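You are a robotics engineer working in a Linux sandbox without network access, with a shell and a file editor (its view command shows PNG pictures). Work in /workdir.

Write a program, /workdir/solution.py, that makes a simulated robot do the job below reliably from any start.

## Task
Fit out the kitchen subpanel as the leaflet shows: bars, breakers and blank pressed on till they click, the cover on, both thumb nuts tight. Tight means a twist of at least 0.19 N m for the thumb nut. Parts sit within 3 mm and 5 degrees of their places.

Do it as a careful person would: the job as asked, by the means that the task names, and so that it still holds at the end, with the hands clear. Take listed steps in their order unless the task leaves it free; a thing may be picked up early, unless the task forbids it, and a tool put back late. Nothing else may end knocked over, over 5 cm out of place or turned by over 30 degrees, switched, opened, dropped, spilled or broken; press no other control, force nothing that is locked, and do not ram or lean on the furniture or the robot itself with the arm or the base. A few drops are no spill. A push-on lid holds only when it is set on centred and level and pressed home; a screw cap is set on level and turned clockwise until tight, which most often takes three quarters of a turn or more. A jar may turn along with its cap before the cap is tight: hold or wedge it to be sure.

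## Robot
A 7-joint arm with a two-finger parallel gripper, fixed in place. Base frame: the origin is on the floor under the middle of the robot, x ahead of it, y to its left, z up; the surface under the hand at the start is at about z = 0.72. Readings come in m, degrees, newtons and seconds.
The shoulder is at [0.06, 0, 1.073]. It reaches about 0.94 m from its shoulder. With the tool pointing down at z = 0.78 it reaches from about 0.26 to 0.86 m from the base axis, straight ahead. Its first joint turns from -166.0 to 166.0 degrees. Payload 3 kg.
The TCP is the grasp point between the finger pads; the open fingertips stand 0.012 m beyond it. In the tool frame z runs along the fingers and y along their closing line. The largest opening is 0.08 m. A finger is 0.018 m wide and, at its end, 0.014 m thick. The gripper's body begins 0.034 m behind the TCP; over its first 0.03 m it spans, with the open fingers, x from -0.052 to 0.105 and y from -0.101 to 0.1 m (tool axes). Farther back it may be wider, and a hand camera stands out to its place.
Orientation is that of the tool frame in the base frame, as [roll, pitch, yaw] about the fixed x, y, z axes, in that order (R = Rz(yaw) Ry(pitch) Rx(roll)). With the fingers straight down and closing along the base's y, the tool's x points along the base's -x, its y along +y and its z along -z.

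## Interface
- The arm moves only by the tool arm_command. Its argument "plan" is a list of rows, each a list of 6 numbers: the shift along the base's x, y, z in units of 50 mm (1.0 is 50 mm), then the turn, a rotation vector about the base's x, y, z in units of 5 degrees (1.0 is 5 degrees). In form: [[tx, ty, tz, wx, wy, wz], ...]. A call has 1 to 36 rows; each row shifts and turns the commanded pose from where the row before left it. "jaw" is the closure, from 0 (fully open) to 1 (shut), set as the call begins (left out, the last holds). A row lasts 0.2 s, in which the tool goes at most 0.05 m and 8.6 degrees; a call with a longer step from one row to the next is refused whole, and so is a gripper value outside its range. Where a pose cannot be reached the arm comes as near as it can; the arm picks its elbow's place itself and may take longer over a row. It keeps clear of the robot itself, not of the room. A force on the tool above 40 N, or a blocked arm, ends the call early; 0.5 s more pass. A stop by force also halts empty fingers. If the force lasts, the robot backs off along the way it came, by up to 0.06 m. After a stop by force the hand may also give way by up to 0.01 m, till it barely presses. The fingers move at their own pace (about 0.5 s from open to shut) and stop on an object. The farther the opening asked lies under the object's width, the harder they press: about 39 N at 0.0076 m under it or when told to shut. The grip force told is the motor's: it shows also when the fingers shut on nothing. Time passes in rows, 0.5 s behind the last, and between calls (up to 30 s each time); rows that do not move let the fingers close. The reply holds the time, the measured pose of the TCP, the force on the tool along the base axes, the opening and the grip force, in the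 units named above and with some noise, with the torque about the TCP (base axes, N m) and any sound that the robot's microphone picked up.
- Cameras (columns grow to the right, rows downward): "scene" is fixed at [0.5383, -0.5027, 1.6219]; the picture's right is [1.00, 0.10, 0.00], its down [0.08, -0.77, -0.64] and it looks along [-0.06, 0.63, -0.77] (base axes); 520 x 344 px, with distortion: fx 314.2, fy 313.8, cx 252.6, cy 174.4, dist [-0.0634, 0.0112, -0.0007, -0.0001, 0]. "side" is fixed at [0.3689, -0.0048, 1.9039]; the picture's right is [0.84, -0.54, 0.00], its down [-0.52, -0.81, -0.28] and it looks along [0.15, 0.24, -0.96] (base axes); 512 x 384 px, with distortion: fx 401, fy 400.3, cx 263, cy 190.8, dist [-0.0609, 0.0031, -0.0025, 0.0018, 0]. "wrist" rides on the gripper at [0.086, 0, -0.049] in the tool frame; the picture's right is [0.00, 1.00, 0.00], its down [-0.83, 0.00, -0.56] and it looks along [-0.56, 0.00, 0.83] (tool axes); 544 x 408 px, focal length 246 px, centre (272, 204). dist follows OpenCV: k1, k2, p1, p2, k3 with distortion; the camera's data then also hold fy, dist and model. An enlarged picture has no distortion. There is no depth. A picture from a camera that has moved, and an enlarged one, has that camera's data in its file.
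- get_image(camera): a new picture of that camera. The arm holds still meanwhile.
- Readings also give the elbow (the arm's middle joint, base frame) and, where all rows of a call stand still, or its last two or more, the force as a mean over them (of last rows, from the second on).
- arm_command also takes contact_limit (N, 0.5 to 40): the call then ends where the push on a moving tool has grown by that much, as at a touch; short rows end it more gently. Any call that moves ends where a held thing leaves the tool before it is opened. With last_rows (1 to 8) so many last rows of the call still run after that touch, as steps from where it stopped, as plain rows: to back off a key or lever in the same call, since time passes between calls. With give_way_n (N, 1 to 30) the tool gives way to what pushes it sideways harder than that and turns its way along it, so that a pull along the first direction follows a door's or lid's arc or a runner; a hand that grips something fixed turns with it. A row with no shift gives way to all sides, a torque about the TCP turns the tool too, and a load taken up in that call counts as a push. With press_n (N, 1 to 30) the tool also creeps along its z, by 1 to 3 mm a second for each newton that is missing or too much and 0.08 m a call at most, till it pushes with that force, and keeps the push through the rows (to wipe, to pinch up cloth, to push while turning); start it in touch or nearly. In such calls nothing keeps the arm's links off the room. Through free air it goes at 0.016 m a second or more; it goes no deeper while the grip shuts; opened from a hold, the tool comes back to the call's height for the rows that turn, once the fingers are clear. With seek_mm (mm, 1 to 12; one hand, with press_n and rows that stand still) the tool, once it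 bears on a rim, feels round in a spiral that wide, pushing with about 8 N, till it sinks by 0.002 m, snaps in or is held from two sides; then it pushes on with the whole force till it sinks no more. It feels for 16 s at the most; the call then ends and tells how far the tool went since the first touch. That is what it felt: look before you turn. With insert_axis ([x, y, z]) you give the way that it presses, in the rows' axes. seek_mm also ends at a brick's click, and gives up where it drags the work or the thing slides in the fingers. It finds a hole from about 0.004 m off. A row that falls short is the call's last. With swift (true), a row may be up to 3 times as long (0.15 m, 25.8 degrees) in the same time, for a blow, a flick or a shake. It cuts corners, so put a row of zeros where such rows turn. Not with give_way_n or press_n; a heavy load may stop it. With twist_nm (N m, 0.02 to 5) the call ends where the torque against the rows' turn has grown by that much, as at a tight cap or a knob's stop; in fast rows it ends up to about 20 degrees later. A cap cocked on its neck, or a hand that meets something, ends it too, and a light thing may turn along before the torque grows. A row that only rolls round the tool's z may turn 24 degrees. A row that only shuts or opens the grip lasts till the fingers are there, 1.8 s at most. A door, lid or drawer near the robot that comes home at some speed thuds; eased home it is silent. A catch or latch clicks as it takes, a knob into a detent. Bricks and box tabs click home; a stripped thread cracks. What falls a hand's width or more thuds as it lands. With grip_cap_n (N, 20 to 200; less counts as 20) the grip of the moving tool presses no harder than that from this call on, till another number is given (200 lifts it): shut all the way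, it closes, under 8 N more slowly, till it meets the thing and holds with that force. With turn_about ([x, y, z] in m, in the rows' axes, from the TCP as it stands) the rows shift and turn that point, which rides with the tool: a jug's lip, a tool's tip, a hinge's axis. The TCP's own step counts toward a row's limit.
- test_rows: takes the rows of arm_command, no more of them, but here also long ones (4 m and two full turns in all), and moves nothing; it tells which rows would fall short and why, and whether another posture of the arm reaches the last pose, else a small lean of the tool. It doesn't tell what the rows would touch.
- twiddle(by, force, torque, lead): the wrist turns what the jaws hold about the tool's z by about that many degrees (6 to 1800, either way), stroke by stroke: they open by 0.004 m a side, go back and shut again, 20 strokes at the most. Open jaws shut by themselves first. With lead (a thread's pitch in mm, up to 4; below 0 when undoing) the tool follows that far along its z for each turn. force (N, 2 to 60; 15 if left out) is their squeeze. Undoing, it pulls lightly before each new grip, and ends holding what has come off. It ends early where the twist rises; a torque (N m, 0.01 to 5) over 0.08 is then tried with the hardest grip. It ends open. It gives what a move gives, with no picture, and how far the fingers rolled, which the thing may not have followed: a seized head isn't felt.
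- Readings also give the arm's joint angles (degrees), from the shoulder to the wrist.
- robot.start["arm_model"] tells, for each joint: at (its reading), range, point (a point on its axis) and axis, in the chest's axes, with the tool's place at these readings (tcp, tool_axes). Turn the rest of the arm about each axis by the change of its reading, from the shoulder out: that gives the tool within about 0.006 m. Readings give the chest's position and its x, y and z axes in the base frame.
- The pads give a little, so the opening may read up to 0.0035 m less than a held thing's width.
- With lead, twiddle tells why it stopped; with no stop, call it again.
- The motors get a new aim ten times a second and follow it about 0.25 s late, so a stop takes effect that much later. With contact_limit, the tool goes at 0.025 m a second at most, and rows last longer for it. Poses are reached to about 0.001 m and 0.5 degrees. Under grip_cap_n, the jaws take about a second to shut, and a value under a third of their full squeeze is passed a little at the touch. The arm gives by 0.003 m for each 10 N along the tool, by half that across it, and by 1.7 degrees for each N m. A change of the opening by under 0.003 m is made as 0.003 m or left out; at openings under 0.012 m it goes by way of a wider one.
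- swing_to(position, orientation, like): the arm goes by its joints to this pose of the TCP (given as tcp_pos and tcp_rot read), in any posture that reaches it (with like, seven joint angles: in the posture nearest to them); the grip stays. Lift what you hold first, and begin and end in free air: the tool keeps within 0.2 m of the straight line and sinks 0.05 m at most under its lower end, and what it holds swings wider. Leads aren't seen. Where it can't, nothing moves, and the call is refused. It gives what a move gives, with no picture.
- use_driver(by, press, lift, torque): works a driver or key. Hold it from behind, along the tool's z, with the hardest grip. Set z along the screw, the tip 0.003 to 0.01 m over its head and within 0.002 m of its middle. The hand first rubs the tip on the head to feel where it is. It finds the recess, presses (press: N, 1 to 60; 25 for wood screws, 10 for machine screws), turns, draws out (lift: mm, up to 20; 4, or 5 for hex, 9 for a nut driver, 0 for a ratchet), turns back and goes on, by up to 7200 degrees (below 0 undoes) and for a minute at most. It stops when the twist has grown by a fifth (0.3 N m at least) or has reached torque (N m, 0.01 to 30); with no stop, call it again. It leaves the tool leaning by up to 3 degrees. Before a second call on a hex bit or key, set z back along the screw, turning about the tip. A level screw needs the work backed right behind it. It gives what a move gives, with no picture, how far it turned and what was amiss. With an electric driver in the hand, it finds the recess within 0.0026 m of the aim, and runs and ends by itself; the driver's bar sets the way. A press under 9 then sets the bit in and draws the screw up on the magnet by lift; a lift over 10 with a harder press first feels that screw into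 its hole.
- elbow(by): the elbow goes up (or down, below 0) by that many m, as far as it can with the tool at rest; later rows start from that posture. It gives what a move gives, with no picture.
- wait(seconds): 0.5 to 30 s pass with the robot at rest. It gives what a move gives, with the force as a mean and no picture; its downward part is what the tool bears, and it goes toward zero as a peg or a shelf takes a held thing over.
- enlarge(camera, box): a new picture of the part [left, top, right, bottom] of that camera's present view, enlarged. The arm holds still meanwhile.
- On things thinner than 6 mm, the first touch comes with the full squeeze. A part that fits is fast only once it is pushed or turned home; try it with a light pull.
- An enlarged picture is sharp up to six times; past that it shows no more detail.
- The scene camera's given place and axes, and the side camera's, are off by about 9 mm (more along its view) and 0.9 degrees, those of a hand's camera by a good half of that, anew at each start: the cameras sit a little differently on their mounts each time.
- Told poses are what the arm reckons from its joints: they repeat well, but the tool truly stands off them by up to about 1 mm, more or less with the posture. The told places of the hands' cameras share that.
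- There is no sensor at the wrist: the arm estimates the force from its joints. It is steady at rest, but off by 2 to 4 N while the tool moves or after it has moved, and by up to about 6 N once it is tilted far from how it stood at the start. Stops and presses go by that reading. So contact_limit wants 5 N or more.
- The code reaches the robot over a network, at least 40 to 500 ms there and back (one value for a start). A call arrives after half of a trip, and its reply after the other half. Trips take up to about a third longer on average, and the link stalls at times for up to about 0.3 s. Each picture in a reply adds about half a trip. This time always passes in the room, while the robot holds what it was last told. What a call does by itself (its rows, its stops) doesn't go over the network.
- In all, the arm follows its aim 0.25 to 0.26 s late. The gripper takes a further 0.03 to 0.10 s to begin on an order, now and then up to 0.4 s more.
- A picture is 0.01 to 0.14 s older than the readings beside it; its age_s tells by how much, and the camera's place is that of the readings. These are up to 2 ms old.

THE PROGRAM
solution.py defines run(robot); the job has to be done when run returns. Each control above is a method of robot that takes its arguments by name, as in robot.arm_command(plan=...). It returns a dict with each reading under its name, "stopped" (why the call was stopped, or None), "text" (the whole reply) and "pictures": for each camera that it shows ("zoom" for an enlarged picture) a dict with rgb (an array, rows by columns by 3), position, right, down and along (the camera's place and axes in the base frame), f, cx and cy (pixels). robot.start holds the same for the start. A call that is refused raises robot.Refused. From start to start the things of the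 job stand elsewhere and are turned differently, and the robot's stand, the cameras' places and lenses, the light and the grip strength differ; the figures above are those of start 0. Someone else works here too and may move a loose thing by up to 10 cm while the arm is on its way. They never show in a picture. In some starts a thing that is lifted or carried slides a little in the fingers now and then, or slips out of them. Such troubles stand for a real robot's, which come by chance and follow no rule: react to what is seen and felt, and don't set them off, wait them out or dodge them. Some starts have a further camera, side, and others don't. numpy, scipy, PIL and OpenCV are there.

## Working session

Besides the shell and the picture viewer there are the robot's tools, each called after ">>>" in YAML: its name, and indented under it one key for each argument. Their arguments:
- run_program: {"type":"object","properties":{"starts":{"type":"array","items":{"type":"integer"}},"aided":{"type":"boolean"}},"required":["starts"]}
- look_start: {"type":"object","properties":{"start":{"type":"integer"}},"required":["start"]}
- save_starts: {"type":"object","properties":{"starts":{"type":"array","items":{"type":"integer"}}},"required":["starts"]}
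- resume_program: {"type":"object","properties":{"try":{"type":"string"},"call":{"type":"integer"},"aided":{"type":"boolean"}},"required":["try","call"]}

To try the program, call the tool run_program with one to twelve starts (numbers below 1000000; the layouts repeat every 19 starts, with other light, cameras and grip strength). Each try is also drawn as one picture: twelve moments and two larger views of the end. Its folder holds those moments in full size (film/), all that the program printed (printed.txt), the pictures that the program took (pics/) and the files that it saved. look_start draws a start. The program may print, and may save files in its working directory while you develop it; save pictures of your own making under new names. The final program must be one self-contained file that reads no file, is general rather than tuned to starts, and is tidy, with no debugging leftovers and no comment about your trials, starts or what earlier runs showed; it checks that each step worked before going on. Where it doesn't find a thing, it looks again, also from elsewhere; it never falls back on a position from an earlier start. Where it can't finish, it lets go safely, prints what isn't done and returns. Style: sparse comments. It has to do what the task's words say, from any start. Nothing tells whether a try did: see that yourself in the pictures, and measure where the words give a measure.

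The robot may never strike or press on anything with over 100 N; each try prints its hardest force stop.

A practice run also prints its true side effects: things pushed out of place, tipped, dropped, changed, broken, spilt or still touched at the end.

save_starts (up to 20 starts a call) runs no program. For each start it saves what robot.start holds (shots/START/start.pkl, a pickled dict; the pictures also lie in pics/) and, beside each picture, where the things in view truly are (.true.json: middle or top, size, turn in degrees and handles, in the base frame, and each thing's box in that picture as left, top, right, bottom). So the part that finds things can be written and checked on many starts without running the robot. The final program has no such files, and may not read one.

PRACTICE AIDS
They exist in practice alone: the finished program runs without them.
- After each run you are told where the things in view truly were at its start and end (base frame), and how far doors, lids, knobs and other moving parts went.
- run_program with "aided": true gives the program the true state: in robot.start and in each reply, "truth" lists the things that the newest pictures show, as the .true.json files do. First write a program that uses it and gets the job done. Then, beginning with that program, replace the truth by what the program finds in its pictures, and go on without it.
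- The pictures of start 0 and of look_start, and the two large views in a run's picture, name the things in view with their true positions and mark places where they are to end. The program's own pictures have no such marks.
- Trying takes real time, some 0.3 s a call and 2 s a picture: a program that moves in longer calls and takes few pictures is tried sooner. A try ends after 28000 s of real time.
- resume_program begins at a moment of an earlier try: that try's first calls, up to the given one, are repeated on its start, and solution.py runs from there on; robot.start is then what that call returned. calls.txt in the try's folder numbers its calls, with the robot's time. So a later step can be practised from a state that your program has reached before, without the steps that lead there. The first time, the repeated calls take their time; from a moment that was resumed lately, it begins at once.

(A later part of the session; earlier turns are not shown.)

```bash
cd /workdir; ls; ls runs | tail -30; wc -l src/*.py; md5sum solution.py final_v1.py
```

```text
__pycache__
a.txt
b.txt
bars.pkl
build.sh
cal0.pkl
devlib.py
devvis.py
dims.py
dims2.py
e1.py
e2.py
e3.py
e4.py
e5.py
e6.py
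ed.py
exp1.py
exp2.py
exp3.py
exp4.py
final_v1.py
lay
mont.py
pics
replay.py
rl.py
runs
shots
show.py
showc.py
showe.py
showp.py
showv.py
solution.py
src
src_v1
src_v2
src_v3
src_v4
src_v5
src_v6
src_v7
src_v8
src_v9
start0
t1.py
t_any.py
t_b2.py
t_b3.py
t_b4.py
t_bar.py
t_bar2.py
t_blank.py
t_box.py
t_box2.py
t_c2.py
t_c3.py
t_c4.py
t_close.py
t_col.py
t_cov.py
t_cov2.py
t_ex.py
t_in.py
t_lea.py
t_lea2.py
t_lea3.py
t_lea4.py
t_m.py
t_n9.py
t_near.py
t_neu.py
t_nut.py
t_par.py
t_plan.py
t_route.py
t_seat.py
t_seek.py
t_slip.py
t_stab.py
t_stock.py
t_stock2.py
t_stud.py
t_tight.py
t_way.py
t_why.py
t_x.py
tidy1.py
tri.py
tri2.py
v
x_all.py
x_bar.py
x_cfg.py
x_col.py
x_cov.py
x_cov2.py
x_drop.py
x_e1.py
x_end.py
x_exa.py
x_ins.py
x_lib.py
x_nut.py
x_slip.py
x_survey.py
x_trace.py
040_start1007
040_start1008
040_start1009
040_start1010
040_start1011
040_start50
040_start51
040_start52
040_start53
040_start54
040_start55
040_start56
041_start1
041_start10
041_start4
041_start55
041_start7
041_start8
042_start2001
042_start2002
042_start2003
042_start2004
042_start2005
042_start2006
042_start2007
042_start2008
042_start2009
042_start2010
042_start2011
042_start2012
   231 src/a_geom.py
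   112 src/b_models.py
   166 src/c_fit.py
   248 src/d_seek.py
   209 src/d_stray.py
   183 src/e_arm.py
   170 src/f_world.py
   304 src/g_look.py
   228 src/h_grips.py
   302 src/i_hand.py
   345 src/j_job.py
    15 src/z_run.py
  2513 total
e3254750aedf2ddd4188f34601ebd1c8  solution.py
e3254750aedf2ddd4188f34601ebd1c8  final_v1.py
```

```bash
cd /workdir; cat src/i_hand.py
```

```text
# ---------------------------------------------------------------- picking up and setting down

LIFT = 55 * MM


class Handler(Looker):
    """Takes parts, stands them up and sets them down."""

    def __init__(self, robot):
        super().__init__(robot)
        self.grip = self.lay = None
        self.bad_spots, self.let_downs = [], collections.Counter()

    def usable(self, pose, grips, obstacles, count=6, margin=3 * MM):
        """Some grips that the hand can take on a part at pose, best first."""
        tools = [pose @ grip.pose for grip in grips]
        if not tools:
            return []
        postures, reached = self.linkage.solve(tools + [backed(T, LIFT) for T in tools])
        joints, found = self.linkage.forward(postures)[1], []
        costs = [grip.cost + 12 * self.let_downs[grip] for grip in grips] + 1.5 * self.linkage.strain(postures[:len(grips)])
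        for i in sorted(np.flatnonzero(reached.reshape(2, -1).all(0)), key=lambda i: costs[i]):
            room = self.room_for(obstacles, tools[i], grips[i].gap, joints[i], margin)
            if room >= margin:
                found.append((costs[i] - 1.5 * room / MM, i))
                if len(found) >= count:
                    break
        return [grips[i] for _, i in sorted(found)]

    @staticmethod
    def room_for(obstacles, tool, gap, joints, least):
        room = min(12 * MM, obstacles.arm_room(joints))
        ways = (raised, backed) if abs(tool[2, 1]) > 0.03 else (raised,)
        for T in [tool] + [way(tool, height) for way in ways for height in (LIFT / 2, LIFT)]:
            if room >= least:
                room = min(room, obstacles.hand_room(T, gap, 12 * MM))
        return room

    def at_seat(self, grips, seats):
        """The grips with which a part can be brought to one of its seats, each with that seat."""
        pairs = list(itertools.product(grips, seats))
        tools = [seat @ grip.pose for grip, seat in pairs]
        postures, reached = self.linkage.solve(tools + [raised(T, 0.1) for T in tools])
        strain = abs(postures[:len(pairs), 6] - self.linkage.easy[6].mean())
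        return {pairs[i][0]: pairs[i][1] for i in np.argsort(-strain) if reached.reshape(2, -1).all(0)[i]}

    def onward(self, kind, rest, seats):
        """The grips that bring a part in this rest a step nearer to its seat."""
        if rest == 0:
            return list(self.at_seat([grip for grip in grips_at(kind, 0) if grip.final], seats))
        if kind in BARS:
            return rolls()
        return [grip for grip in grips_at(kind, rest) if grip in grips_at(kind, 0)]

    def free_spot(self, thing, grip, lay, then=None, shun=None):
        """A pose on the bench at which the part can be set down, and taken again by one of the grips then."""
        kind, obstacles = thing.kind, self.obstacles(thing)
        shape = kind.bulk
        local = np.array([(x, y, 0) for x in np.arange(-0.6, 0.61, 0.025) for y in np.arange(-0.18, 0.45, 0.025)])
        grid = apply(self.panel, local)
        space = cKDTree(obstacles.points[:, :2]).query(grid[:, :2])[0]
        reach = np.linalg.norm((grid - self.linkage.shoulder)[:, :2], axis=1)
        edge = np.minimum(local[:, :2] - BENCH[0], BENCH[1] - local[:, :2]).min(1)
        way = np.linspace(apply(inv(self.panel), thing.centre), local, 20)
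        over_panel = (abs(way[..., :2]) < PANEL.shape.hi[:2]).all(2).mean(0)
        costs = 3 * (shape.radius + 0.07 - space).clip(0) + 0.5 * abs(reach - 0.58) + 1.5 * (0.14 - edge).clip(0)
        costs += 0.3 * np.linalg.norm(grid - thing.centre, axis=1) + 0.5 * np.sqrt(over_panel)
        keep = (space > (shape.hi - shape.lo)[:2].min() / 2 + 0.012) & (reach > 0.33) & (reach < 0.78)
        for place in self.bad_spots:
            costs += 0.3 * (np.linalg.norm(grid - place, axis=1) < 0.09)
        if shun is not None:
            keep &= np.linalg.norm(grid - shun, axis=1) > 0.16 + shape.radius
        places = []
        for i in np.argsort(costs):
            if keep[i] and len(places) < 60 and all(np.linalg.norm(grid[i] - p) > 0.04 for p in places):
                places.append(grid[i])
        for group in (places[:4], places[4:20], places[20:]):
            poses = [shift(*p) @ spin(EZ, yaw) @ centred(kind, lay) for p in group for yaw in range(0, 360, 20)]
            poses = [T for T in poses if self.is_on_bench(shape, T) and obstacles.room(shape, T, 0.014) >= 0.014]
            if not poses:
                continue
            postures, reached = self.linkage.solve([T @ grip.pose for T in poses])
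            joints = self.linkage.forward(postures)[1]
            strain = (abs(postures - self.linkage.easy.mean(1)) / np.ptp(self.linkage.easy, axis=1))[:, 3:].max(1)
            for i in np.argsort(strain):
                if (reached[i] and self.room_for(obstacles, poses[i] @ grip.pose, grip.gap, joints[i], 8 * MM) >= 8 * MM
                        and self.usable(poses[i], [grip], obstacles, 1)
                        and (then is None or self.usable(poses[i], then, obstacles, 1, 9 * MM))):
                    return poses[i]
        return None

    def is_on_bench(self, shape, T):
        corners = apply(inv(self.panel) @ T, shape.corners)[:, :2]
        return (corners > BENCH[0] + 0.02).all() and (corners < BENCH[1] - 0.02).all()

    def grips_on(self, thing):
        return self.any_grips_on(thing) if thing.astray else grips_at(thing.kind, thing.rest)

    def any_grips_on(self, thing):
        return suiting(any_grips(thing.kind), raised(thing.pose, -self.ground), 0.65)

    def way_to_move(self, thing, grips, rest, **wishes):
        for grip in self.usable(thing.pose, grips, self.obstacles(thing))[:4]:
            spot = self.free_spot(thing, grip, thing.kind.rests[rest], **wishes)
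            if spot is not None:
                return thing, grip, spot
        return None

    def way_back(self, thing, grips, margin=2 * MM):
        """A move that brings a part onto the open bench, as nearly upright as can be."""
        kind = thing.kind
        grips = self.usable(thing.pose, grips, self.obstacles(thing), 24, margin)
        for grip in [grip for grip in grips if slips_over(thing, grip)][:12]:
            better = [other for other in suiting(any_grips(kind), grip.lay) if other.rank < grip.rank]
            then = better[:40] if better and grip.rank >= len(kind.rests) else None
            spot = self.free_spot(thing, grip, grip.lay, then)
            if spot is not None:
                return thing, grip, spot
        return None

    def next_move(self, thing, seats):
        """What to do next for a part, as (part, grip, where to set it down or None); None if nothing can be done."""
        if thing.astray:
            return self.way_back(thing, self.any_grips_on(thing))
        kind, rest = thing.kind, thing.rest
        onward = self.onward(kind, rest, seats)
        if rest == 0 or kind in BARS:
            grips = self.usable(thing.pose, onward, self.obstacles(thing), margin=(4 if rest else 3) * MM)
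            move = (thing, grips[0], None) if grips else None
        else:
            move = self.way_to_move(thing, onward, 0, then=self.onward(kind, 0, seats))
        return move or self.way_to_move(thing, grips_at(kind, rest), rest, then=onward)

    def awkward_move(self, thing, seats):
        kind, rest = thing.kind, thing.rest
        if not thing.astray:
            move = self.way_to_move(thing, awkward_grips_at(kind, rest), rest, then=self.onward(kind, rest, seats))
            if move:
                return move
        grips = self.any_grips_on(thing)
        steep = [grip for grip in grips if (thing.pose @ grip.pose)[2, 2] < -0.85]
        steep = steep[::2 * (len(steep) // 1200) + 1]
        askew = [rolled(grip, angle) for grip in steep for angle in (-7, 7, -13, 13, -19, 19)]
        return self.way_back(thing, askew + grips, 1.2 * MM)

    def way_to_push(self, thing, _):
        """A shove that takes a part to where it can be gripped, or else away from the panel's wall."""
        shape, obstacles, grips = thing.kind.bulk, self.obstacles(thing), self.grips_on(thing)[:200]
        tight = min(obstacles.room(shape, thing.pose, 2 * MM), 2 * MM) - MM
        every, worths = list(shoves(thing, self.panel)), {}
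        for push in {tuple(shove.push) for shove in every}:
            poses = [shift(*np.multiply(push, share)) @ thing.pose for share in (0.3, 0.65, 1)]
            if self.is_on_bench(shape, poses[-1]) and all(obstacles.room(shape, T, 2 * MM) >= tight for T in poses):
                off_wall = abs((abs(apply(inv(self.panel) @ poses[-1], shape.centre)) - PANEL.shape.hi)[:2].max())
                worths[push] = off_wall + bool(self.usable(poses[-1], grips, obstacles, 1, 5 * MM))
        for push in sorted(worths, key=worths.get, reverse=True):
            alike = [shove for shove in every if tuple(shove.push) == push]
            for shove in self.usable(thing.pose, alike, obstacles, 12, 1.5 * MM):
                if self.usable(shift(*push) @ thing.pose, [shove], obstacles, 1, 1.5 * MM):
                    return thing, shove, None
        return None

    def way_to_clear(self, thing, _):
        """A move that takes a neighbour out of the way."""
        loose = [t for t in self.things if t.kind in STOCK and not (t.fitted or t.astray) and t is not thing]
        loose.sort(key=lambda t: np.linalg.norm(t.centre - thing.centre) - t.kind.shape.radius)
        grips = self.grips_on(thing)[:400]

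        def free_without(others):
            return self.usable(thing.pose, grips, self.obstacles(thing, *others), 1)

        for count in range(1, 6):
            if free_without(loose[:count]):
                for other in loose[:count]:
                    if not free_without([t for t in loose[:count] if t is not other]):
                        for choice in (grips_at, awkward_grips_at):
                            move = self.way_to_move(other, choice(other.kind, other.rest), other.rest, shun=thing.centre)
                            if move:
                                return move
        return None

    def hover(self, thing, grip):
        """Goes over a part and, unless it is hidden from there, makes sure that it has not moved."""
        self.let_downs[grip] += 1
        self.arm.jaws(grip.gap)
        self.travel(backed(thing.pose @ grip.pose, LIFT))
        view = self.view()
        if self.share_shown(view, thing) > (0.2 if thing.kind is COVER else 0.45) and not (thing.astray and thing.steady):
            ground = None if thing.astray else self.ground
            score, T = settle([view], thing.kind, thing.pose, self.bodies(thing), ground, (3, 1.5, 1, 0.6))
            if score < 0.55 or apart(T, thing.pose)[0] > 5 * MM:
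                raise Trouble(f'the {thing.kind.name} is not where it was')
            thing.pose = raised(T, max(0.0, self.ground - 0.5 * MM - thing.kind.lowest(T)))
        self.recheck(view, thing)
        if not self.usable(thing.pose, [grip], self.obstacles(thing), margin=MM):
            raise Trouble(f'something is in the way of the {thing.kind.name}')

    def descend(self, goal):
        """A touch just short of the goal is taken for the bench."""
        arm = self.arm
        arm.follow([backed(goal, LIFT - 5 * MM)])
        if arm.feel(goal, 9, 2.5 * MM):
            if arm.tool[2, 3] > goal[2, 3] + 2.5 * MM:
                arm.follow([backed(goal, LIFT)])
                raise Trouble('the hand met something')
            arm.follow([backed(goal, max(0.0, arm.tool[2, 3] - goal[2, 3]) + MM)])

    def take(self, thing, grip):
        arm = self.arm
        self.hover(thing, grip)
        self.descend(thing.pose @ grip.pose)
        if thing.astray:
            arm.pinch_softly()
        arm.jaws(SHUT)
        widths = np.array([12, 17, 21]) * MM if thing.astray and thing.kind in BARS else grip.width
        if np.min(abs(arm.gap + 1.5 * MM - widths)) > 3.5 * MM or arm.reply['grip_force'] < 10:
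            arm.jaws(grip.gap)
            arm.follow([backed(arm.aim, LIFT)], stride=0.01)
            raise Trouble(f'the {thing.kind.name} was not gripped')
        self.held, self.in_hand, self.width = thing, inv(arm.aim) @ thing.pose, arm.gap
        self.grip, self.lay = grip, thing.kind.rests[thing.rest] if grip.lay is None else grip.lay
        top = raised(arm.aim, LIFT)
        held_back = thing.astray and arm.follow([raised(arm.aim, 0.025)], stride=0.003, contact_limit=20)
        if held_back and arm.gap > self.width - 3 * MM:
            self.let_go(grip.gap)
            raise Trouble(f'the {thing.kind.name} is stuck')
        self.let_downs.clear()
        arm.follow([raised(arm.aim, 8 * MM), top], stride=0.02)
        self.check_hold()

    def check_hold(self):
        if self.arm.gap < self.width - 3 * MM:
            raise Trouble(f'the {self.held.kind.name} slipped out')

    def look_at_hand(self, *also):
        """Measures how the part sits in the fingers. Gives the view."""
        arm, kind, shape = self.arm, self.held.kind, self.held.kind.shape
        self.check_hold()
        view = self.view(np.vstack([apply(arm.tool @ self.in_hand, shape.corners * 1.1), *also]))
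        loose = np.r_[np.array([5, 0.5, 5]) * MM, np.radians([1.5, 10, 15 if kind is NUT else 1.5])]
        slides = itertools.product((0, -6, 6), (0, 6), (0, -12, 12))
        if kind is BLANK:  # black in black fingers: only its slide along them can be told
            loose[[0, 4]], slides = (0.4 * MM, np.radians(0.5)), [(0, z, 0) for z in (0, 3, 6, 9)]
        best, enough = (None, 0), 0.88 if kind is BLANK else 0.92 if kind is NUT else 0.72
        for x, z, a in slides:
            guess = arm.tool @ shift(x * MM, 0, z * MM) @ spin(EY, a) @ self.in_hand
            found = fit_part([view], kind, guess, loose, (3, 2, 1, 0.6), self.bodies(), arm.tool[:3, :3])
            best = max(best, found, key=lambda f: f[1])
            if best[1] > enough:
                break
        if best[1] > 0.4:
            self.in_hand = inv(arm.tool) @ best[0]
        return view

    def let_go(self, gap, lift=LIFT):
        arm = self.arm
        if self.held:
            self.held.pose, self.held = arm.tool @ self.in_hand, None
        arm.jaws(gap)
        arm.follow([raised(arm.aim, z * MM) for z in (4, 8, 12, 20)] + [raised(arm.aim, lift)], stride=0.02)

    def set_down(self, spot):
        arm, thing = self.arm, self.held
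        try:
            self.travel(raised(spot @ inv(self.in_hand), 0.075))
        except NoWay:
            self.travel(raised(spot @ inv(self.in_hand), 0.04))
        if thing.kind not in BARS:
            self.recheck(self.look_at_hand())
        goal = spot @ inv(self.in_hand)
        if not arm.feel(raised(goal, 4 * MM), 7, 5 * MM):
            arm.follow([raised(goal, -1.2 * MM)], stride=0.0015, contact_limit=6)
        self.check_hold()
        if arm.tool[2, 3] > goal[2, 3] + 9 * MM:
            arm.follow([raised(arm.aim, LIFT)])
            self.bad_spots.append(apply(spot, thing.kind.shape.centre))
            raise Trouble('the spot is not free')
        self.let_go(self.grip.gap)
        thing.pose, thing.confirmed = spot, False

    def shove(self, thing, grip):
        arm, start = self.arm, thing.pose @ grip.pose
        self.hover(thing, grip)
        self.descend(start)
        arm.follow([shift(*grip.push) @ start], stride=0.005, contact_limit=12)
        thing.pose, thing.confirmed = shift(*(arm.tool - start)[:2, 3]) @ thing.pose, False
        arm.follow([shift(*-3 * MM * unit(grip.push)) @ arm.aim, raised(arm.aim, LIFT)], stride=0.015)

    def roll(self, thing, grip):
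        """Rolls a lying bar onto its base: one pad's edge presses on the base's side, the other pad backs it up."""
        arm = self.arm
        self.hover(thing, grip)
        arm.jaws(ROLL_GAP)
        path = [thing.pose @ T for T in grip.path]
        self.descend(raised(path[0], 6 * MM))
        arm.follow(path[:1], stride=0.002, rest=1)
        arm.follow(path[1:], rest=1)
        arm.jaws(ROLL_GAP + 10 * MM)
        arm.follow([raised(arm.aim, LIFT)], stride=0.015)
        thing.pose = thing.pose @ inv(thing.kind.rests[1]) @ shift(y=4 * MM)
```

```bash
cd /workdir; cat src/j_job.py
```

```text
# ---------------------------------------------------------------- the job

def slot(number):
    return shift((number - 5) * PITCH * MM, 0, (BED + 1.5) * MM)


STEPS = [(GROUND_BAR, shift(0, -PINS * MM, (FLOOR + 0.5) * MM)), (NEUTRAL_BAR, shift(0, PINS * MM, (FLOOR + 0.5) * MM)),
         (DOUBLE, slot(1.5)), (RED_BREAKER, slot(3)), (BLUE_BREAKER, slot(4)),
         (YELLOW_BREAKER, slot(6)), (YELLOW_BREAKER, slot(7)), (RED_BREAKER, slot(8)), (BLUE_BREAKER, slot(9)),
         (COVER, shift(z=LEDGE * MM)),
         (NUT, shift(-STUD * MM, 0, (LEDGE + SHEET) * MM)), (NUT, shift(STUD * MM, 0, (LEDGE + SHEET) * MM)),
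         (BLANK, shift(z=(LEDGE + SHEET - 4) * MM))]
CROWN = Shape(STUDS + [Solid(apply(seat, solid.corners) / MM) for kind, seat in STEPS if kind in BREAKERS
                       for solid in kind.shape.solids[1:]], [circle(x, 0, 79.8, 2.1) for x in (-STUD, STUD)], step=1.2)
THREAD, HIGH_GRIP, LOW_GRIP, NUT_GAP = 6.3 * MM, 24.7 * MM, 17.5 * MM, 32 * MM
TIGHT = 0.19


class Fitter(Handler):
    """Fits the parts into the panel."""

    def __init__(self, robot):
        super().__init__(robot)
        self.current = None
        self.local = None  # the panel's pose as last seen from close by

    def get_bearings(self):
        far = self.find_panel()
        self.take_stock(far + self.survey(*WIDE_SURVEY), 0.55)
        if self.lacking():
            self.take_stock(self.survey(*CLOSE_SURVEY), 0.52)

    def plan(self, kind, seats):
        """The next move for a part of this kind. It is looked at closely before anything roundabout is done for it."""
        self.search(kind)
        if kind is NUT:
            self.check_studs()
        strays = [t for t in self.things if t.astray]
        loose = sorted((t for t in self.loose(kind) if not t.astray), key=lambda t: (t is not self.current, t.rest > 0))
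        ways = self.next_move, self.awkward_move, self.way_to_clear, self.way_to_push
        for group, way in itertools.product((strays, loose), ways):
            for thing in group:
                move = way(thing, seats)
                if move:
                    return move
            for thing in group:
                if not thing.confirmed:
                    self.inspect(thing)
                    return self.plan(kind, seats)
        for thing in strays + loose:
            thing.confirmed = False
        raise Trouble(f'the {kind.name} cannot be got at')

    def check_studs(self):
        """A nut that has fallen onto a stud is left there to be screwed down."""
        for thing, seat in itertools.product(self.loose(NUT), [self.panel @ seat for kind, seat in STEPS if kind is NUT]):
            off = apply(inv(seat), thing.centre)
            if thing.confirmed and np.linalg.norm(off[:2]) < 4 * MM and off[2] < 19 * MM and abs(thing.pose[2, 2]) > 0.95:
                thing.pose, thing.astray, thing.fitted = seat, False, True
                raise Trouble('the nut has fallen onto a stud')

    def fetch(self, kind, seats):
        """Takes a part upright, regripping it as needed. Gives the seat that it can be brought to."""
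        seen = None
        for _ in range(24):
            thing, grip, spot = self.plan(kind, seats)
            self.current = thing
            if thing is not seen and not thing.astray:
                seen = thing if self.inspect(thing) else None
                continue
            seen, thing.confirmed = None, False
            if grip.push is not None:
                self.shove(thing, grip)
            elif spot is not None:
                self.take(thing, grip)
                self.set_down(spot)
            elif thing.rest:
                self.roll(thing, grip)
            else:
                self.take(thing, grip)
                return inv(self.panel) @ self.at_seat([grip], seats)[grip]
        raise Trouble(f'the {kind.name} would not stand up')

    def sight(self, seat):
        """The tool pose that brings the held part to its seat, from one picture of both."""
        kind = self.held.kind
        inside = kind in BARS + BREAKERS
        view = self.look_at_hand(apply(self.panel @ seat, (box(70, 60, 1) if inside else box(40, 30, 1)).corners))
        others = [(t.kind.bulk, t.pose) for t in self.things if t.fitted and (inside or t.kind not in BREAKERS)]
        others.append((kind.shape, self.arm.tool @ self.in_hand))
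        shape = PANEL.shape if inside else CROWN
        panel, agreement = fit([view], shape, self.panel, slack(2, 0.2, 0.01, 0.2), (2, 1.2, 0.8, 0.6), others)
        self.local = panel if agreement > (0.5 if inside else 0.65) else self.panel
        sag = inv(self.arm.tool) @ self.arm.aim if kind is COVER else UPRIGHT
        return self.local @ seat @ inv(self.in_hand) @ sag

    def lower_to(self, seat, high, low, aside=UPRIGHT):
        """Brings the held part down where there is room beside its seat, and then onto it."""
        arm, beside = self.arm, aside @ seat
        self.travel(raised(self.panel @ beside @ inv(self.in_hand), high))
        goal = self.sight(beside)
        path = [raised(goal, high), raised(goal, low)]
        if self.held.kind in BARS:
            path.append(raised(self.local @ seat @ inv(self.in_hand), low))
        if arm.follow(path, contact_limit=8):
            raise Trouble(f'the {self.held.kind.name} met something over its place')
        goal = self.sight(seat)
        arm.follow([raised(goal, low)], rest=1)
        arm.follow([raised(goal, -4 * MM)], stride=0.0015, contact_limit=6)
        self.check_hold()

    def height_over(self, seat):
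        return (self.arm.tool @ self.in_hand)[2, 3] - (self.panel @ seat)[2, 3]

    def press_till_click(self, snaps):
        arm = self.arm
        for force in (12, 20, 26, 30):
            if arm.snaps == snaps:
                arm.press(force)
        arm.ease()
        return arm.snaps > snaps

    def leave(self, seat):
        thing = self.held
        self.let_go(self.width + (4.5 if thing.kind in BARS else 8) * MM, 0.08)
        thing.pose, thing.fitted = self.panel @ seat, True

    def snap_in(self, seat):
        arm, kind, snaps = self.arm, self.held.kind, self.arm.snaps
        if kind in BARS:
            self.lower_to(seat, 0.078, 0.025, shift(y=-13 * MM - seat[1, 3]))
        elif kind in BREAKERS:
            self.lower_to(seat, 0.078, 0.013, shift(2.5 * MM))
        else:
            self.lower_to(seat, 0.04, 0.017)
        if arm.snaps == snaps and self.height_over(seat) > 4 * MM:
            arm.press(12, seek_mm=4)
        if not self.press_till_click(snaps):
            raise Trouble(f'the {kind.name} did not click')
        self.leave(seat)

    def lay_on(self, seat):
        """Lowers the cover over the breakers and the studs."""
        for feel in (False, True, True):
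            self.lower_to(seat, 0.05, 0.022)
            if feel and self.height_over(seat) > 2.5 * MM:
                self.arm.press(10, seek_mm=4)
            self.look_at_hand()
            corners = apply(inv(self.panel @ seat) @ self.arm.tool @ self.in_hand, rectangle(STUD * MM, 0.05, 0))
            if corners[:, 2].max() < 4.5 * MM:
                return self.leave(seat)
            self.arm.follow([raised(self.arm.tool, 0.003), raised(self.arm.tool, 0.035)], stride=0.008)
        raise Trouble('the cover does not go on')

    def over_stud(self, seat):
        """The tool's pose at the foot of a stud, with the fingers beside the breakers and room to turn."""
        hands = [self.panel @ shift(*seat[:3, 3]) @ spin(EZ, yaw) @ DOWN for yaw in (0, 180)]
        postures, reached = self.linkage.solve([raised(T, 0.03) @ spin(EZ, a) for T in hands for a in (-45, 45)])
        costs = self.linkage.strain(postures) + 100 * ~reached + abs(postures[:, 6] - self.linkage.easy[6].mean()) / 10
        return hands[costs.reshape(2, 2).sum(1).argmin()]

    def start_nut(self, seat):
        """Sets the nut on the tip of its stud and gives it a first turn."""
        arm, thing = self.arm, self.held
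        yaw = heading((inv(self.panel) @ self.over_stud(seat))[:3, 1]) + 15 - heading(self.in_hand[1])
        start = shift(*seat[:3, 3] + THREAD * EZ) @ spin(EZ, yaw)
        self.lower_to(start, 0.035, 0.02)
        for feel in (True, True, False):
            self.look_at_hand()
            if self.height_over(start) < (1.8 if feel else 2.3) * MM:
                break
            if not feel:
                raise Trouble('the nut does not find its stud')
            arm.press(8, seek_mm=4)
            arm.follow([arm.tool])
        arm.follow([raised(arm.aim, -1.5 * MM) @ spin(EZ, 30)])
        self.held, thing.pose, thing.fitted = None, self.panel @ seat, True

    def screw_down(self, seat):
        arm, hand = self.arm, self.local @ inv(self.panel) @ self.over_stud(seat)
        if np.linalg.norm((arm.tool - hand)[:3, 3]) > 0.04:
            arm.jaws(NUT_GAP)
            self.travel(raised(hand, 0.07))
        try:
            self.run_down(hand)
            self.tighten(hand)
        finally:
            arm.follow([raised(arm.aim, 0.02), raised(hand, 0.09)], gap=NUT_GAP, stride=0.02)

    def nut_height(self, hand):
        """How far the nut on this stud still stands over the cover."""
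        arm, foot = self.arm, hand @ DOWN
        arm.follow([raised(hand, HIGH_GRIP)], gap=NUT_GAP, roll=20)
        view = self.view(apply(foot, box(22, 22, (-4, 26)).corners))
        T, agreement = max((fit_part([view], NUT, raised(foot, z * MM), slack(1, 5, 0.3, 10), (3, 2, 1, 0.6))
                            for z in (0, 3, 6)), key=lambda f: f[1])
        if agreement < 0.6:
            self.forget(self.occupant(inv(self.panel) @ foot))
            raise Trouble('the nut is not on its stud')
        return T[2, 3] - foot[2, 3]

    def run_down(self, hand):
        """Spins the nut down by quarter turns, with the fingertips above the breakers."""
        arm, high, before = self.arm, raised(hand, HIGH_GRIP), np.inf
        for _ in range(6):
            height = self.nut_height(hand)
            if height < (0.6 if before - height > 0.3 * MM else 1.3) * MM:
                return
            push = 1.5 * MM * (before - height < 0.5 * MM)
            for _ in range(int(min(4 * height / MM + 1, 14))):
                arm.follow([high @ spin(EZ, -45)], gap=NUT_GAP, roll=20)
                if arm.follow([raised(high, -push) @ spin(EZ, 45)], gap=SHUT, roll=12) or arm.gap < 0.02:
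                    break
            before = height
        raise Trouble('the nut does not run down')

    def stroke(self, hand, gap):
        """A short turn with the fingers deep beside the nut. Gives the twists and the openings along it."""
        arm, low, readings = self.arm, raised(hand, LOW_GRIP), []
        arm.follow([low @ spin(EZ, -20)], gap=NUT_GAP, stride=0.005)
        arm.jaws(gap)
        for yaw in range(-16, 21, 4):
            arm.follow([low @ spin(EZ, yaw)])
            readings.append((arm.reply['wrist_torque'][2], arm.gap))
        return np.transpose(readings)

    def tighten(self, hand):
        """The nut is tight when the wrist feels it and the pads ride over its corners."""
        idle, signs = self.stroke(hand, NUT_GAP)[0].mean(), 0
        for _ in range(16):
            twists, gaps = self.stroke(hand, SHUT)
            felt, rise = np.sort(twists)[-3:].mean() - idle, (gaps - np.minimum.accumulate(gaps)).max()
            signs += felt > TIGHT + (0.06 if rise > 0.5 * MM else 0.25)
            if signs == 2:
                return
        raise Trouble('the nut does not get tight')

    def occupant(self, seat):
        place = (self.panel @ seat)[:3, 3]
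        return next((t for t in self.things if t.fitted and np.linalg.norm(t.pose[:3, 3] - place) < 3 * MM
                     and t.kind is not COVER), None)

    def clear_sides(self, seat):
        """Moves off the small parts that could not be got at with the cover on."""
        self.search(COVER)
        for thing in [t for t in self.loose(NUT) + self.loose(BLANK) if not t.astray]:
            covered = Obstacles(self.bodies(thing) + [(COVER.bulk, self.panel @ seat), (STAND, UPRIGHT)], self.panel)
            grips = grips_at(thing.kind, thing.rest)
            if thing in self.things and not self.usable(thing.pose, grips, covered, 1, 5 * MM) and self.inspect(thing):
                wishes = dict(rest=thing.rest, then=[grip for grip in grips if grip.final or thing.rest])
                move = (self.way_to_move(thing, grips, **wishes)
                        or self.way_to_move(thing, awkward_grips_at(thing.kind, thing.rest), **wishes))
                if move:
                    self.take(*move[:2])
                    self.set_down(move[2])

    def press_again(self, kind, pose):
        """Grips a part where it sits loose and presses it on. Tells whether it clicked."""
        arm = self.arm
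        *_, grip = self.at_seat([grip for grip in grips_at(kind, 0) if grip.final], [pose])
        goal = raised(pose @ grip.pose, (5 if kind in BREAKERS else 1) * MM)
        arm.jaws(grip.width + 8 * MM)
        self.travel(raised(goal, LIFT))
        self.descend(goal)
        arm.jaws(SHUT)
        clicked = abs(arm.gap - grip.width) < 4 * MM and self.press_till_click(arm.snaps)
        self.let_go(grip.width + 8 * MM)
        return clicked

    def press_home(self):
        """Presses on again what has been heard to pop off."""
        arm, covered = self.arm, any(t.kind is COVER and t.fitted for t in self.things)
        kinds = BREAKERS + (BLANK,) + (() if covered else BARS)
        for thing in sorted(self.things, key=lambda t: np.linalg.norm(t.centre - arm.tool[:3, 3])):
            if arm.pops and thing.fitted and thing.kind in kinds:
                arm.pops -= self.press_again(thing.kind, thing.pose)
        arm.pops = 0

    def blank_fell_in(self, seat):
        """Black on black, a blank that has fallen into its slot is told by feel. It is pressed home there."""
        pose = self.panel @ seat
        if BLANK in self.lacking() and any(np.linalg.norm((place - pose[:3, 3])[:2]) < 0.04 for place in self.missed_at):
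            with contextlib.suppress(Trouble):
                return self.press_again(BLANK, pose)
        return False

    def install(self, kind, seat):
        if kind is COVER:
            self.clear_sides(seat)
        if kind is BLANK and self.blank_fell_in(seat):
            return
        if not (kind is NUT and self.occupant(seat)):
            put = {COVER: self.lay_on, NUT: self.start_nut}.get(kind, self.snap_in)
            put(self.fetch(kind, self.ways_in(kind, seat)))
        if kind is NUT:
            self.screw_down(seat)

    def ways_in(self, kind, seat):
        return [self.panel @ seat @ spin(EZ, yaw) for yaw in range(0, 360, 180 if kind in BARS else max(kind.period, 90))]

    def recover(self):
        """Gets the hand free and empty after a trouble."""
        arm, thing = self.arm, self.held
        if self.panel is None:
            return
        for stray in self.things:
            stray.confirmed &= not stray.astray
        tool, low = arm.tool, self.ground + (0.17 if thing else 0.12) - arm.tool[2, 3]
        if low > 0:
            arm.follow([raised(arm.aim, low)], stride=0.02)
        if thing and arm.gap < self.width - 3 * MM:
            thing.pose, self.held = tool @ self.in_hand, None
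            self.forget(thing)
            self.dropped.add(thing.kind)
        if self.held:
            spot = self.free_spot(thing, self.grip, self.lay)
            if spot is None:
                raise Trouble(f'there is no room to set the {thing.kind.name} down')
            self.set_down(spot)

    def persist(self, action, *args, attempts=12):
        """Does something, clearing up and trying again after each trouble."""
        for attempt in range(attempts):
            try:
                if attempt:
                    self.recover()
                return action(*args)
            except Exception as trouble:
                last = str(trouble)
                print(f'Trouble: {last}.')
        raise Trouble(last)

    def carry_out(self, kind, seat):
        self.persist(self.install, kind, seat)
        self.persist(self.press_home)

    def stand_back(self):
        """Sets down what is still held and takes the hand clear."""
        arm = self.arm
        with contextlib.suppress(Trouble):
            self.persist(self.recover, attempts=4)
        with contextlib.suppress(Trouble):
            self.persist(lambda: self.travel(self.linkage.forward(self.overhead(arm.q))[0][0]), attempts=3)
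```

```bash
cd /workdir; cat src/g_look.py src/z_run.py
```

```text
# ---------------------------------------------------------------- looking

WIDE_SURVEY = 0.36, np.arange(-0.5, 0.52, 0.25), (-0.07, 0.18)
CLOSE_SURVEY = 0.25, np.arange(-0.5, 0.52, 0.16), (-0.15, 0.02, 0.18, 0.34)


class Looker(Mover):
    """Finds the panel and the parts."""

    def __init__(self, robot):
        super().__init__(robot)
        self.wood, self.empty_panel = None, []
        self.missed_at, self.phantoms, self.dropped = [], [], set()

    def view(self, around=None):
        view = self.arm.view(around)
        view.maps = tone_maps(view.rgb, self.wood)
        return view

    def sweep(self, height, tilt):
        """Pictures of all that lies before the robot, taken from well above it."""
        arm, views = self.arm, []
        bearings = [-75, -45, -15, 15, 45, 75, 100]
        for bearing in bearings[::-1] if self.linkage.bearing(arm.tool[:3, 3]) > 12 else bearings:
            T = spin(EZ, bearing) @ spin(EY, tilt) @ DOWN
            eye = self.linkage.shoulder + apply(spin(EZ, bearing), [0.42, 0, height])
            T[:3, 3] = eye - apply(T, arm.camera[:3, 3])
            arm.swing(T, self.linkage.solve(T)[0][0])
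            views.append(arm.view())
        self.wood = bench_colour(np.vstack([v.rgb[::3, ::3].reshape(-1, 3) for v in views]), 60)
        for view in views:
            view.maps = tone_maps(view.rgb, self.wood)
        return views

    def panel_views(self):
        """Close views of the panel from several sides."""
        middle, front = apply(self.panel, [0, 0, 0.03]), heading(self.panel[:3, 1])
        ways = [(-120, 0, 0), (-85, 25, 0), (-45, -8, 12), (0, 32, 0), (0, -12, 0), (45, 5, -15), (85, 25, 0), (125, 0, 0)]
        poses = [self.arm.gaze(middle, 0.25, front + yaw, tilt, roll) for yaw, tilt, roll in ways]
        views = []
        for T, reached in zip(poses, self.linkage.solve(poses)[1]):
            if reached:
                with contextlib.suppress(NoWay):
                    self.travel(T)
                    views.append(self.view(apply(self.panel, PANEL.shape.corners)))
        return views

    def measure_panel(self, views):
        """The row of slots repeats, so the fit is begun at several places along it."""
        guesses = [fit(views, PANEL.shape, self.panel @ shift(x=d * MM), slack(20, 5, 0.5, 5), (10, 6, 4, 3))[0]
                   for d in (0, -18, 18, -36, 36, -56, 56)]
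        guesses.sort(key=lambda T: -likeness(views, PANEL, T, (), ground=T[2, 3])[0])
        told = [v.told for v in views]
        for guess in guesses:
            level = shift(*guess[:2, 3], self.ground) @ spin(EZ, heading(guess[:, 0]))
            T, agreement = calibrate(views, PANEL.shape, level)
            if agreement > 0.68:
                self.panel = T
                return True
            self.arm.mount[:] = np.eye(4)
            for view, U in zip(views, told):
                view.told = U
        return False

    def find_panel(self):
        """Finds the panel and, by it, where the camera truly sits. Gives the views taken."""
        level = 0.72
        for height, tilt in ((0.15, 12), (0.10, 24), (0.20, 2)):
            far = self.sweep(height, tilt)
            for _, self.panel in seek(far, PANEL, [], level, 2):
                if apply(inv(self.panel), self.linkage.shoulder)[1] > 0:
                    self.panel = self.panel @ shift(y=0.04) @ spin(EZ, 180)
                self.things = [Thing(LEAFLET, find_leaflet(far, self.panel))]
                near = self.panel_views()
                if len(near) > 3 and self.measure_panel(near):
                    self.measure_wood(far)
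                    self.empty_panel = near
                    self.things = [Thing(LEAFLET, find_leaflet(far, self.panel))]
                    return far
        self.panel = None
        raise Trouble('the panel is not to be found')

    def measure_wood(self, views):
        spots = [(x, y, 0) for x in np.arange(-0.6, 0.6, 0.02) for y in np.arange(-0.18, 0.2, 0.02) if abs(x) > 0.2]
        pixels = []
        for view in views:
            uv = view.project(apply(self.panel, spots))
            column, row = uv[view.inside(uv, 2)].astype(int).T
            pixels.append(view.rgb[row, column])
        self.wood = bench_colour(np.vstack(pixels), 25)
        for view in views:
            view.maps = tone_maps(view.rgb, self.wood)

    def vantage(self, target, distance, thing=None, unlike=()):
        """A pose from which the camera sees target freely, from above if it can, or else from another side."""
        arm, obstacles, others = self.arm, self.obstacles(), self.bodies(thing)
        ways = list(itertools.product((1, 1.25, 1.6), range(0, 360, 30), (34, 22, 10, -2, -14)))
        poses = [arm.gaze(target, distance * k, yaw, tilt) for k, yaw, tilt in ways]
        postures, reached = self.linkage.solve(poses)
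        costs = np.array([60 * k - 0.7 * tilt for k, _, tilt in ways]) + 0.07 * abs(postures - arm.q).sum(1)
        costs += self.linkage.strain(postures)
        eyes = np.array([apply(T, arm.camera[:3, 3]) for T in poses])
        for view in unlike:
            costs += 60 * (unit(eyes - target) @ unit(view.pose[:3, 3] - target) > 0.9)
        joints = self.linkage.forward(postures)[1]
        marks = target[None] if thing is None else apply(thing.pose, thing.kind.shape.spots[::5])
        best, least = None, np.inf
        for i in np.argsort(costs):
            if reached[i] and costs[i] < least and self.leeway(obstacles, poses[i], joints[i], 0.03) >= 0.03:
                hidden = np.any([shape.hides(apply(inv(T), marks), apply(inv(T), eyes[i])) for shape, T in others], 0)
                if costs[i] + 80 * hidden.mean() < least:
                    best, least = poses[i], costs[i] + 80 * hidden.mean()
        if best is None:
            raise NoWay('there is no place to look from')
        return best

    def survey(self, distance, xs, ys):
        views = []
        for i, x in enumerate(xs):
            for y in ys[::-1] if i % 2 else ys:
                with contextlib.suppress(NoWay):
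                    self.travel(self.vantage(apply(self.panel, [x, y, 0.01]), distance))
                    views.append(self.view())
        return views

    def on_bench(self, place):
        spot = apply(inv(self.panel), place)[:2]
        return (spot > BENCH[0] - 0.01).all() and (spot < BENCH[1] - [-0.01, 0.05]).all()

    def squared(self, kind, T):
        """A nut is taken as square to the panel, so that it can be gripped along the walls."""
        return T @ spin(EZ, heading((inv(T) @ self.panel)[:, 0])) if kind is NUT else T

    def lacking(self):
        return [kind for kind, count in STOCK.items() if sum(t.kind is kind for t in self.things) < count]

    def on_cover(self, place):
        covers = [t.pose for t in self.things if t.kind is COVER]
        return any((abs(apply(inv(T), place)) < COVER.shape.hi + 0.008)[:2].all() for T in covers)

    def may_be_at(self, kind, place):
        return self.on_bench(place) and all(
            sort is not kind or np.linalg.norm(false - place) > 0.6 * kind.shape.radius for sort, false in self.phantoms)

    def take_stock(self, views, least):
        """Adds the parts that are still lacking, as far as the views show them on the bare bench."""
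        for kind in self.lacking():
            wanted = STOCK[kind] - sum(t.kind is kind for t in self.things)
            for _, T in seek(views, kind, self.bodies(), self.ground, wanted,
                             lambda p: self.may_be_at(kind, p) and not self.on_cover(p)):
                near = showing(views, apply(T, kind.shape.centre), self.bodies(), 4) or views
                score, T = polish(near, kind, T, self.bodies(), self.ground)
                if score > least:
                    self.things.append(Thing(kind, self.squared(kind, T), kind in self.dropped))

    def hunt(self, views, tries):
        """Follows up the tones of the lacking parts, wherever and however these may lie."""
        for kind in self.lacking():
            places = [p for p in tone_places(views, kind, self.bodies(), self.ground) if self.may_be_at(kind, p)][:tries]
            for place in [self.panel[:3, 3]] * (kind in BARS and kind in self.dropped) + places:
                thing = Thing(kind, shift(*place - hub(kind)), True)
                with contextlib.suppress(NoWay):
                    if kind in self.lacking() and self.examine(thing):
                        self.things.append(thing)
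                    elif kind in self.lacking():
                        self.phantoms.append((kind, place))

    def over_panel(self, place):
        return (abs(apply(inv(self.panel), place)) < PANEL.shape.hi)[:2].all()

    def panel_again(self):
        """The views of the empty panel, each with a new one from the same place."""
        pairs = []
        self.arm.jaws(OPEN)
        for earlier in self.empty_panel:
            with contextlib.suppress(NoWay):
                self.travel(earlier.tool)
                pairs.append((earlier, self.view(apply(self.panel, PANEL.shape.corners))))
        return pairs

    def examine(self, thing):
        """Close looks from several sides at a part that may lie anyhow. Tells whether it is there."""
        kind, others, views = thing.kind, self.bodies(thing), []
        place = apply(thing.pose, hub(kind))
        if kind in BARS and self.over_panel(place):
            pairs = self.panel_again()
            strength, line = new_bar(pairs, self.panel, others)
            stray = Stray([view for _, view in pairs], kind, others, self.ground)
            finds = [stray.bar_along(line)] if strength > 0.45 else []
        else:
            around = place + box(1, 1, 0.5).corners / MM * (kind.shape.radius + 0.025)
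            for _ in range(3):
                self.travel(self.vantage(place, 0.34 if kind is COVER else 0.19, thing, views))
                views.append(self.view(around))
            places = [p for p in tone_places(views, kind, others, self.ground)
                      if np.linalg.norm(p - place) < kind.shape.radius + 0.02]
            stray = Stray(views, kind, others, self.ground)
            finds = map(stray.best, places[:2])
        for score, T in finds:
            if score > (0.6 if kind.tone in (DARK, GREY) and views else 0.45):
                U = nearest_rest(kind, T, self.ground)
                thing.steady = not views or np.linalg.norm(apply(T, kind.shape.centre) - thing.centre) < 3 * MM
                usual = (apart(T, U)[1] < 4 and abs(kind.lowest(T) - self.ground) < 3 * MM
                         or stray.rate(U, slack(10, 1, 0.1, 10))[0] > score - 0.03 and apart(T, U)[0] < 4 * MM)
                thing.astray = not usual or (kind is not COVER and self.on_cover(apply(T, kind.shape.centre)))
                if thing.astray:
                    T = self.squared(kind, T) if abs(T[2, 2]) > 0.9 else T @ spin(EZ, heading(T[2]) * (kind is NUT))
                    thing.pose = raised(T, max(0.0, self.ground - kind.lowest(T)))
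                else:
                    thing.pose = self.squared(kind, U)
                thing.confirmed = True
                return True
        return False

    def share_shown(self, view, thing):
        """How much of a thing the view should show."""
        spots = apply(thing.pose, thing.kind.shape.spots)
        return (view.inside(view.project(spots), 5) & ~view.blocked(spots, self.bodies(thing))).mean()

    def recheck(self, view, *known):
        """Forgets the loose things that are not where the view should show them, and looks for them in it."""
        gone = []
        for thing in self.things:
            if (thing.kind in STOCK and not (thing.fitted or thing.astray) and thing is not self.held and thing not in known
                    and self.share_shown(view, thing) > (0.5 if thing.kind is COVER else 0.85)):
                score, T = settle([view], thing.kind, thing.pose, self.bodies(thing), self.ground, (3, 1.5, 1))
                if score < 0.42:
                    gone.append(thing)
                elif score > 0.7 and np.linalg.norm(thing.centre - view.pose[:3, 3]) < 0.3:
                    thing.pose = T
        for thing in gone:
            self.forget(thing)
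        if gone:
            self.take_stock([view], 0.6)

    def forget(self, thing):
        self.things.remove(thing)
        self.missed_at.append(thing.centre)

    def search(self, kind):
        """Looks for a part of this kind, and for any that has just gone missing: nearby, then all over the bench."""
        lost = bool(self.missed_at)
        while self.lacking() and self.missed_at:
            place, views = self.missed_at.pop(), []
            for distance in (0.3, 0.25):
                with contextlib.suppress(NoWay):
                    if self.lacking():
                        self.travel(self.vantage(place * [1, 1, 0] + (self.ground + 0.01) * EZ, distance, unlike=views))
                        views.append(self.view())
                        self.recheck(views[-1])
                        self.take_stock(views, 0.58)
            self.hunt(views, 2)
        self.missed_at = []
        for survey, least, tries in ((WIDE_SURVEY, 0.6, 2), (CLOSE_SURVEY, 0.52, 5)):
            if not self.loose(kind) or (lost and self.lacking()):
                views = self.survey(*survey)
                self.take_stock(views, least)
                self.hunt(views, tries)
        if not all([self.inspect(t) for t in self.things[:] if t.astray and not t.confirmed]):
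            self.search(kind)
        if not self.loose(kind):
            self.phantoms = []
            raise Trouble(f'the {kind.name} is not to be found')

    def loose(self, kind):
        return [t for t in self.things if t.kind is kind and not t.fitted]

    def inspect(self, thing):
        """A close look at a thing. Tells whether it is there; if not, it is forgotten."""
        if self.examine(thing) if thing.astray else self.measure(thing):
            return True
        self.forget(thing)
        self.phantoms.append((thing.kind, thing.centre))
        return False

    def measure(self, thing):
        """Finds just where a part lies on the bench, and checks on its neighbours."""
        kind, close = thing.kind, []
        for least in (0.72, 0.62, 0.56):
            self.travel(self.vantage(thing.centre, 0.3 if kind is COVER else 0.2, thing, close))
            wide = self.view()
            self.recheck(wide, thing)
            others = self.bodies(thing)
            score, T = polish([wide], kind, thing.pose, others, self.ground)
            if score < 0.7:
                for _, U in seek([wide], kind, others, self.ground, 1,
                                 lambda p: self.on_bench(p) and np.linalg.norm(p - thing.centre) < 0.3):
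                    rival = polish([wide], kind, U, others, self.ground)
                    if rival[0] > score + 0.05:
                        score, T = rival
            if score > 0.5 and np.linalg.norm(apply(T, kind.shape.centre) - thing.centre) > 0.03:
                thing.pose, close = T, []
                continue
            around = apply(T, kind.shape.centre) + box(1, 1, 0.4).corners / MM * (kind.shape.radius + 0.012)
            close.append(wide if kind is COVER else self.view(around))
            score, T = polish(close, kind, T, others, self.ground)
            if score > 0.55:
                thing.pose = self.squared(kind, T)
            if score > least:
                thing.confirmed = True
                return True
        return False


def run(robot):
    fitter, done = Fitter(robot), 0
    try:
        fitter.persist(fitter.get_bearings, attempts=3)
        for kind, seat in STEPS:
            fitter.carry_out(kind, seat)
            done += 1
    except Trouble as trouble:
        print(f'Giving up: {trouble}. Not fitted: {", ".join(kind.name for kind, _ in STEPS[done:])}.')
    else:
        print('The subpanel is fitted out.')
    if fitter.panel is not None:
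        fitter.stand_back()
```

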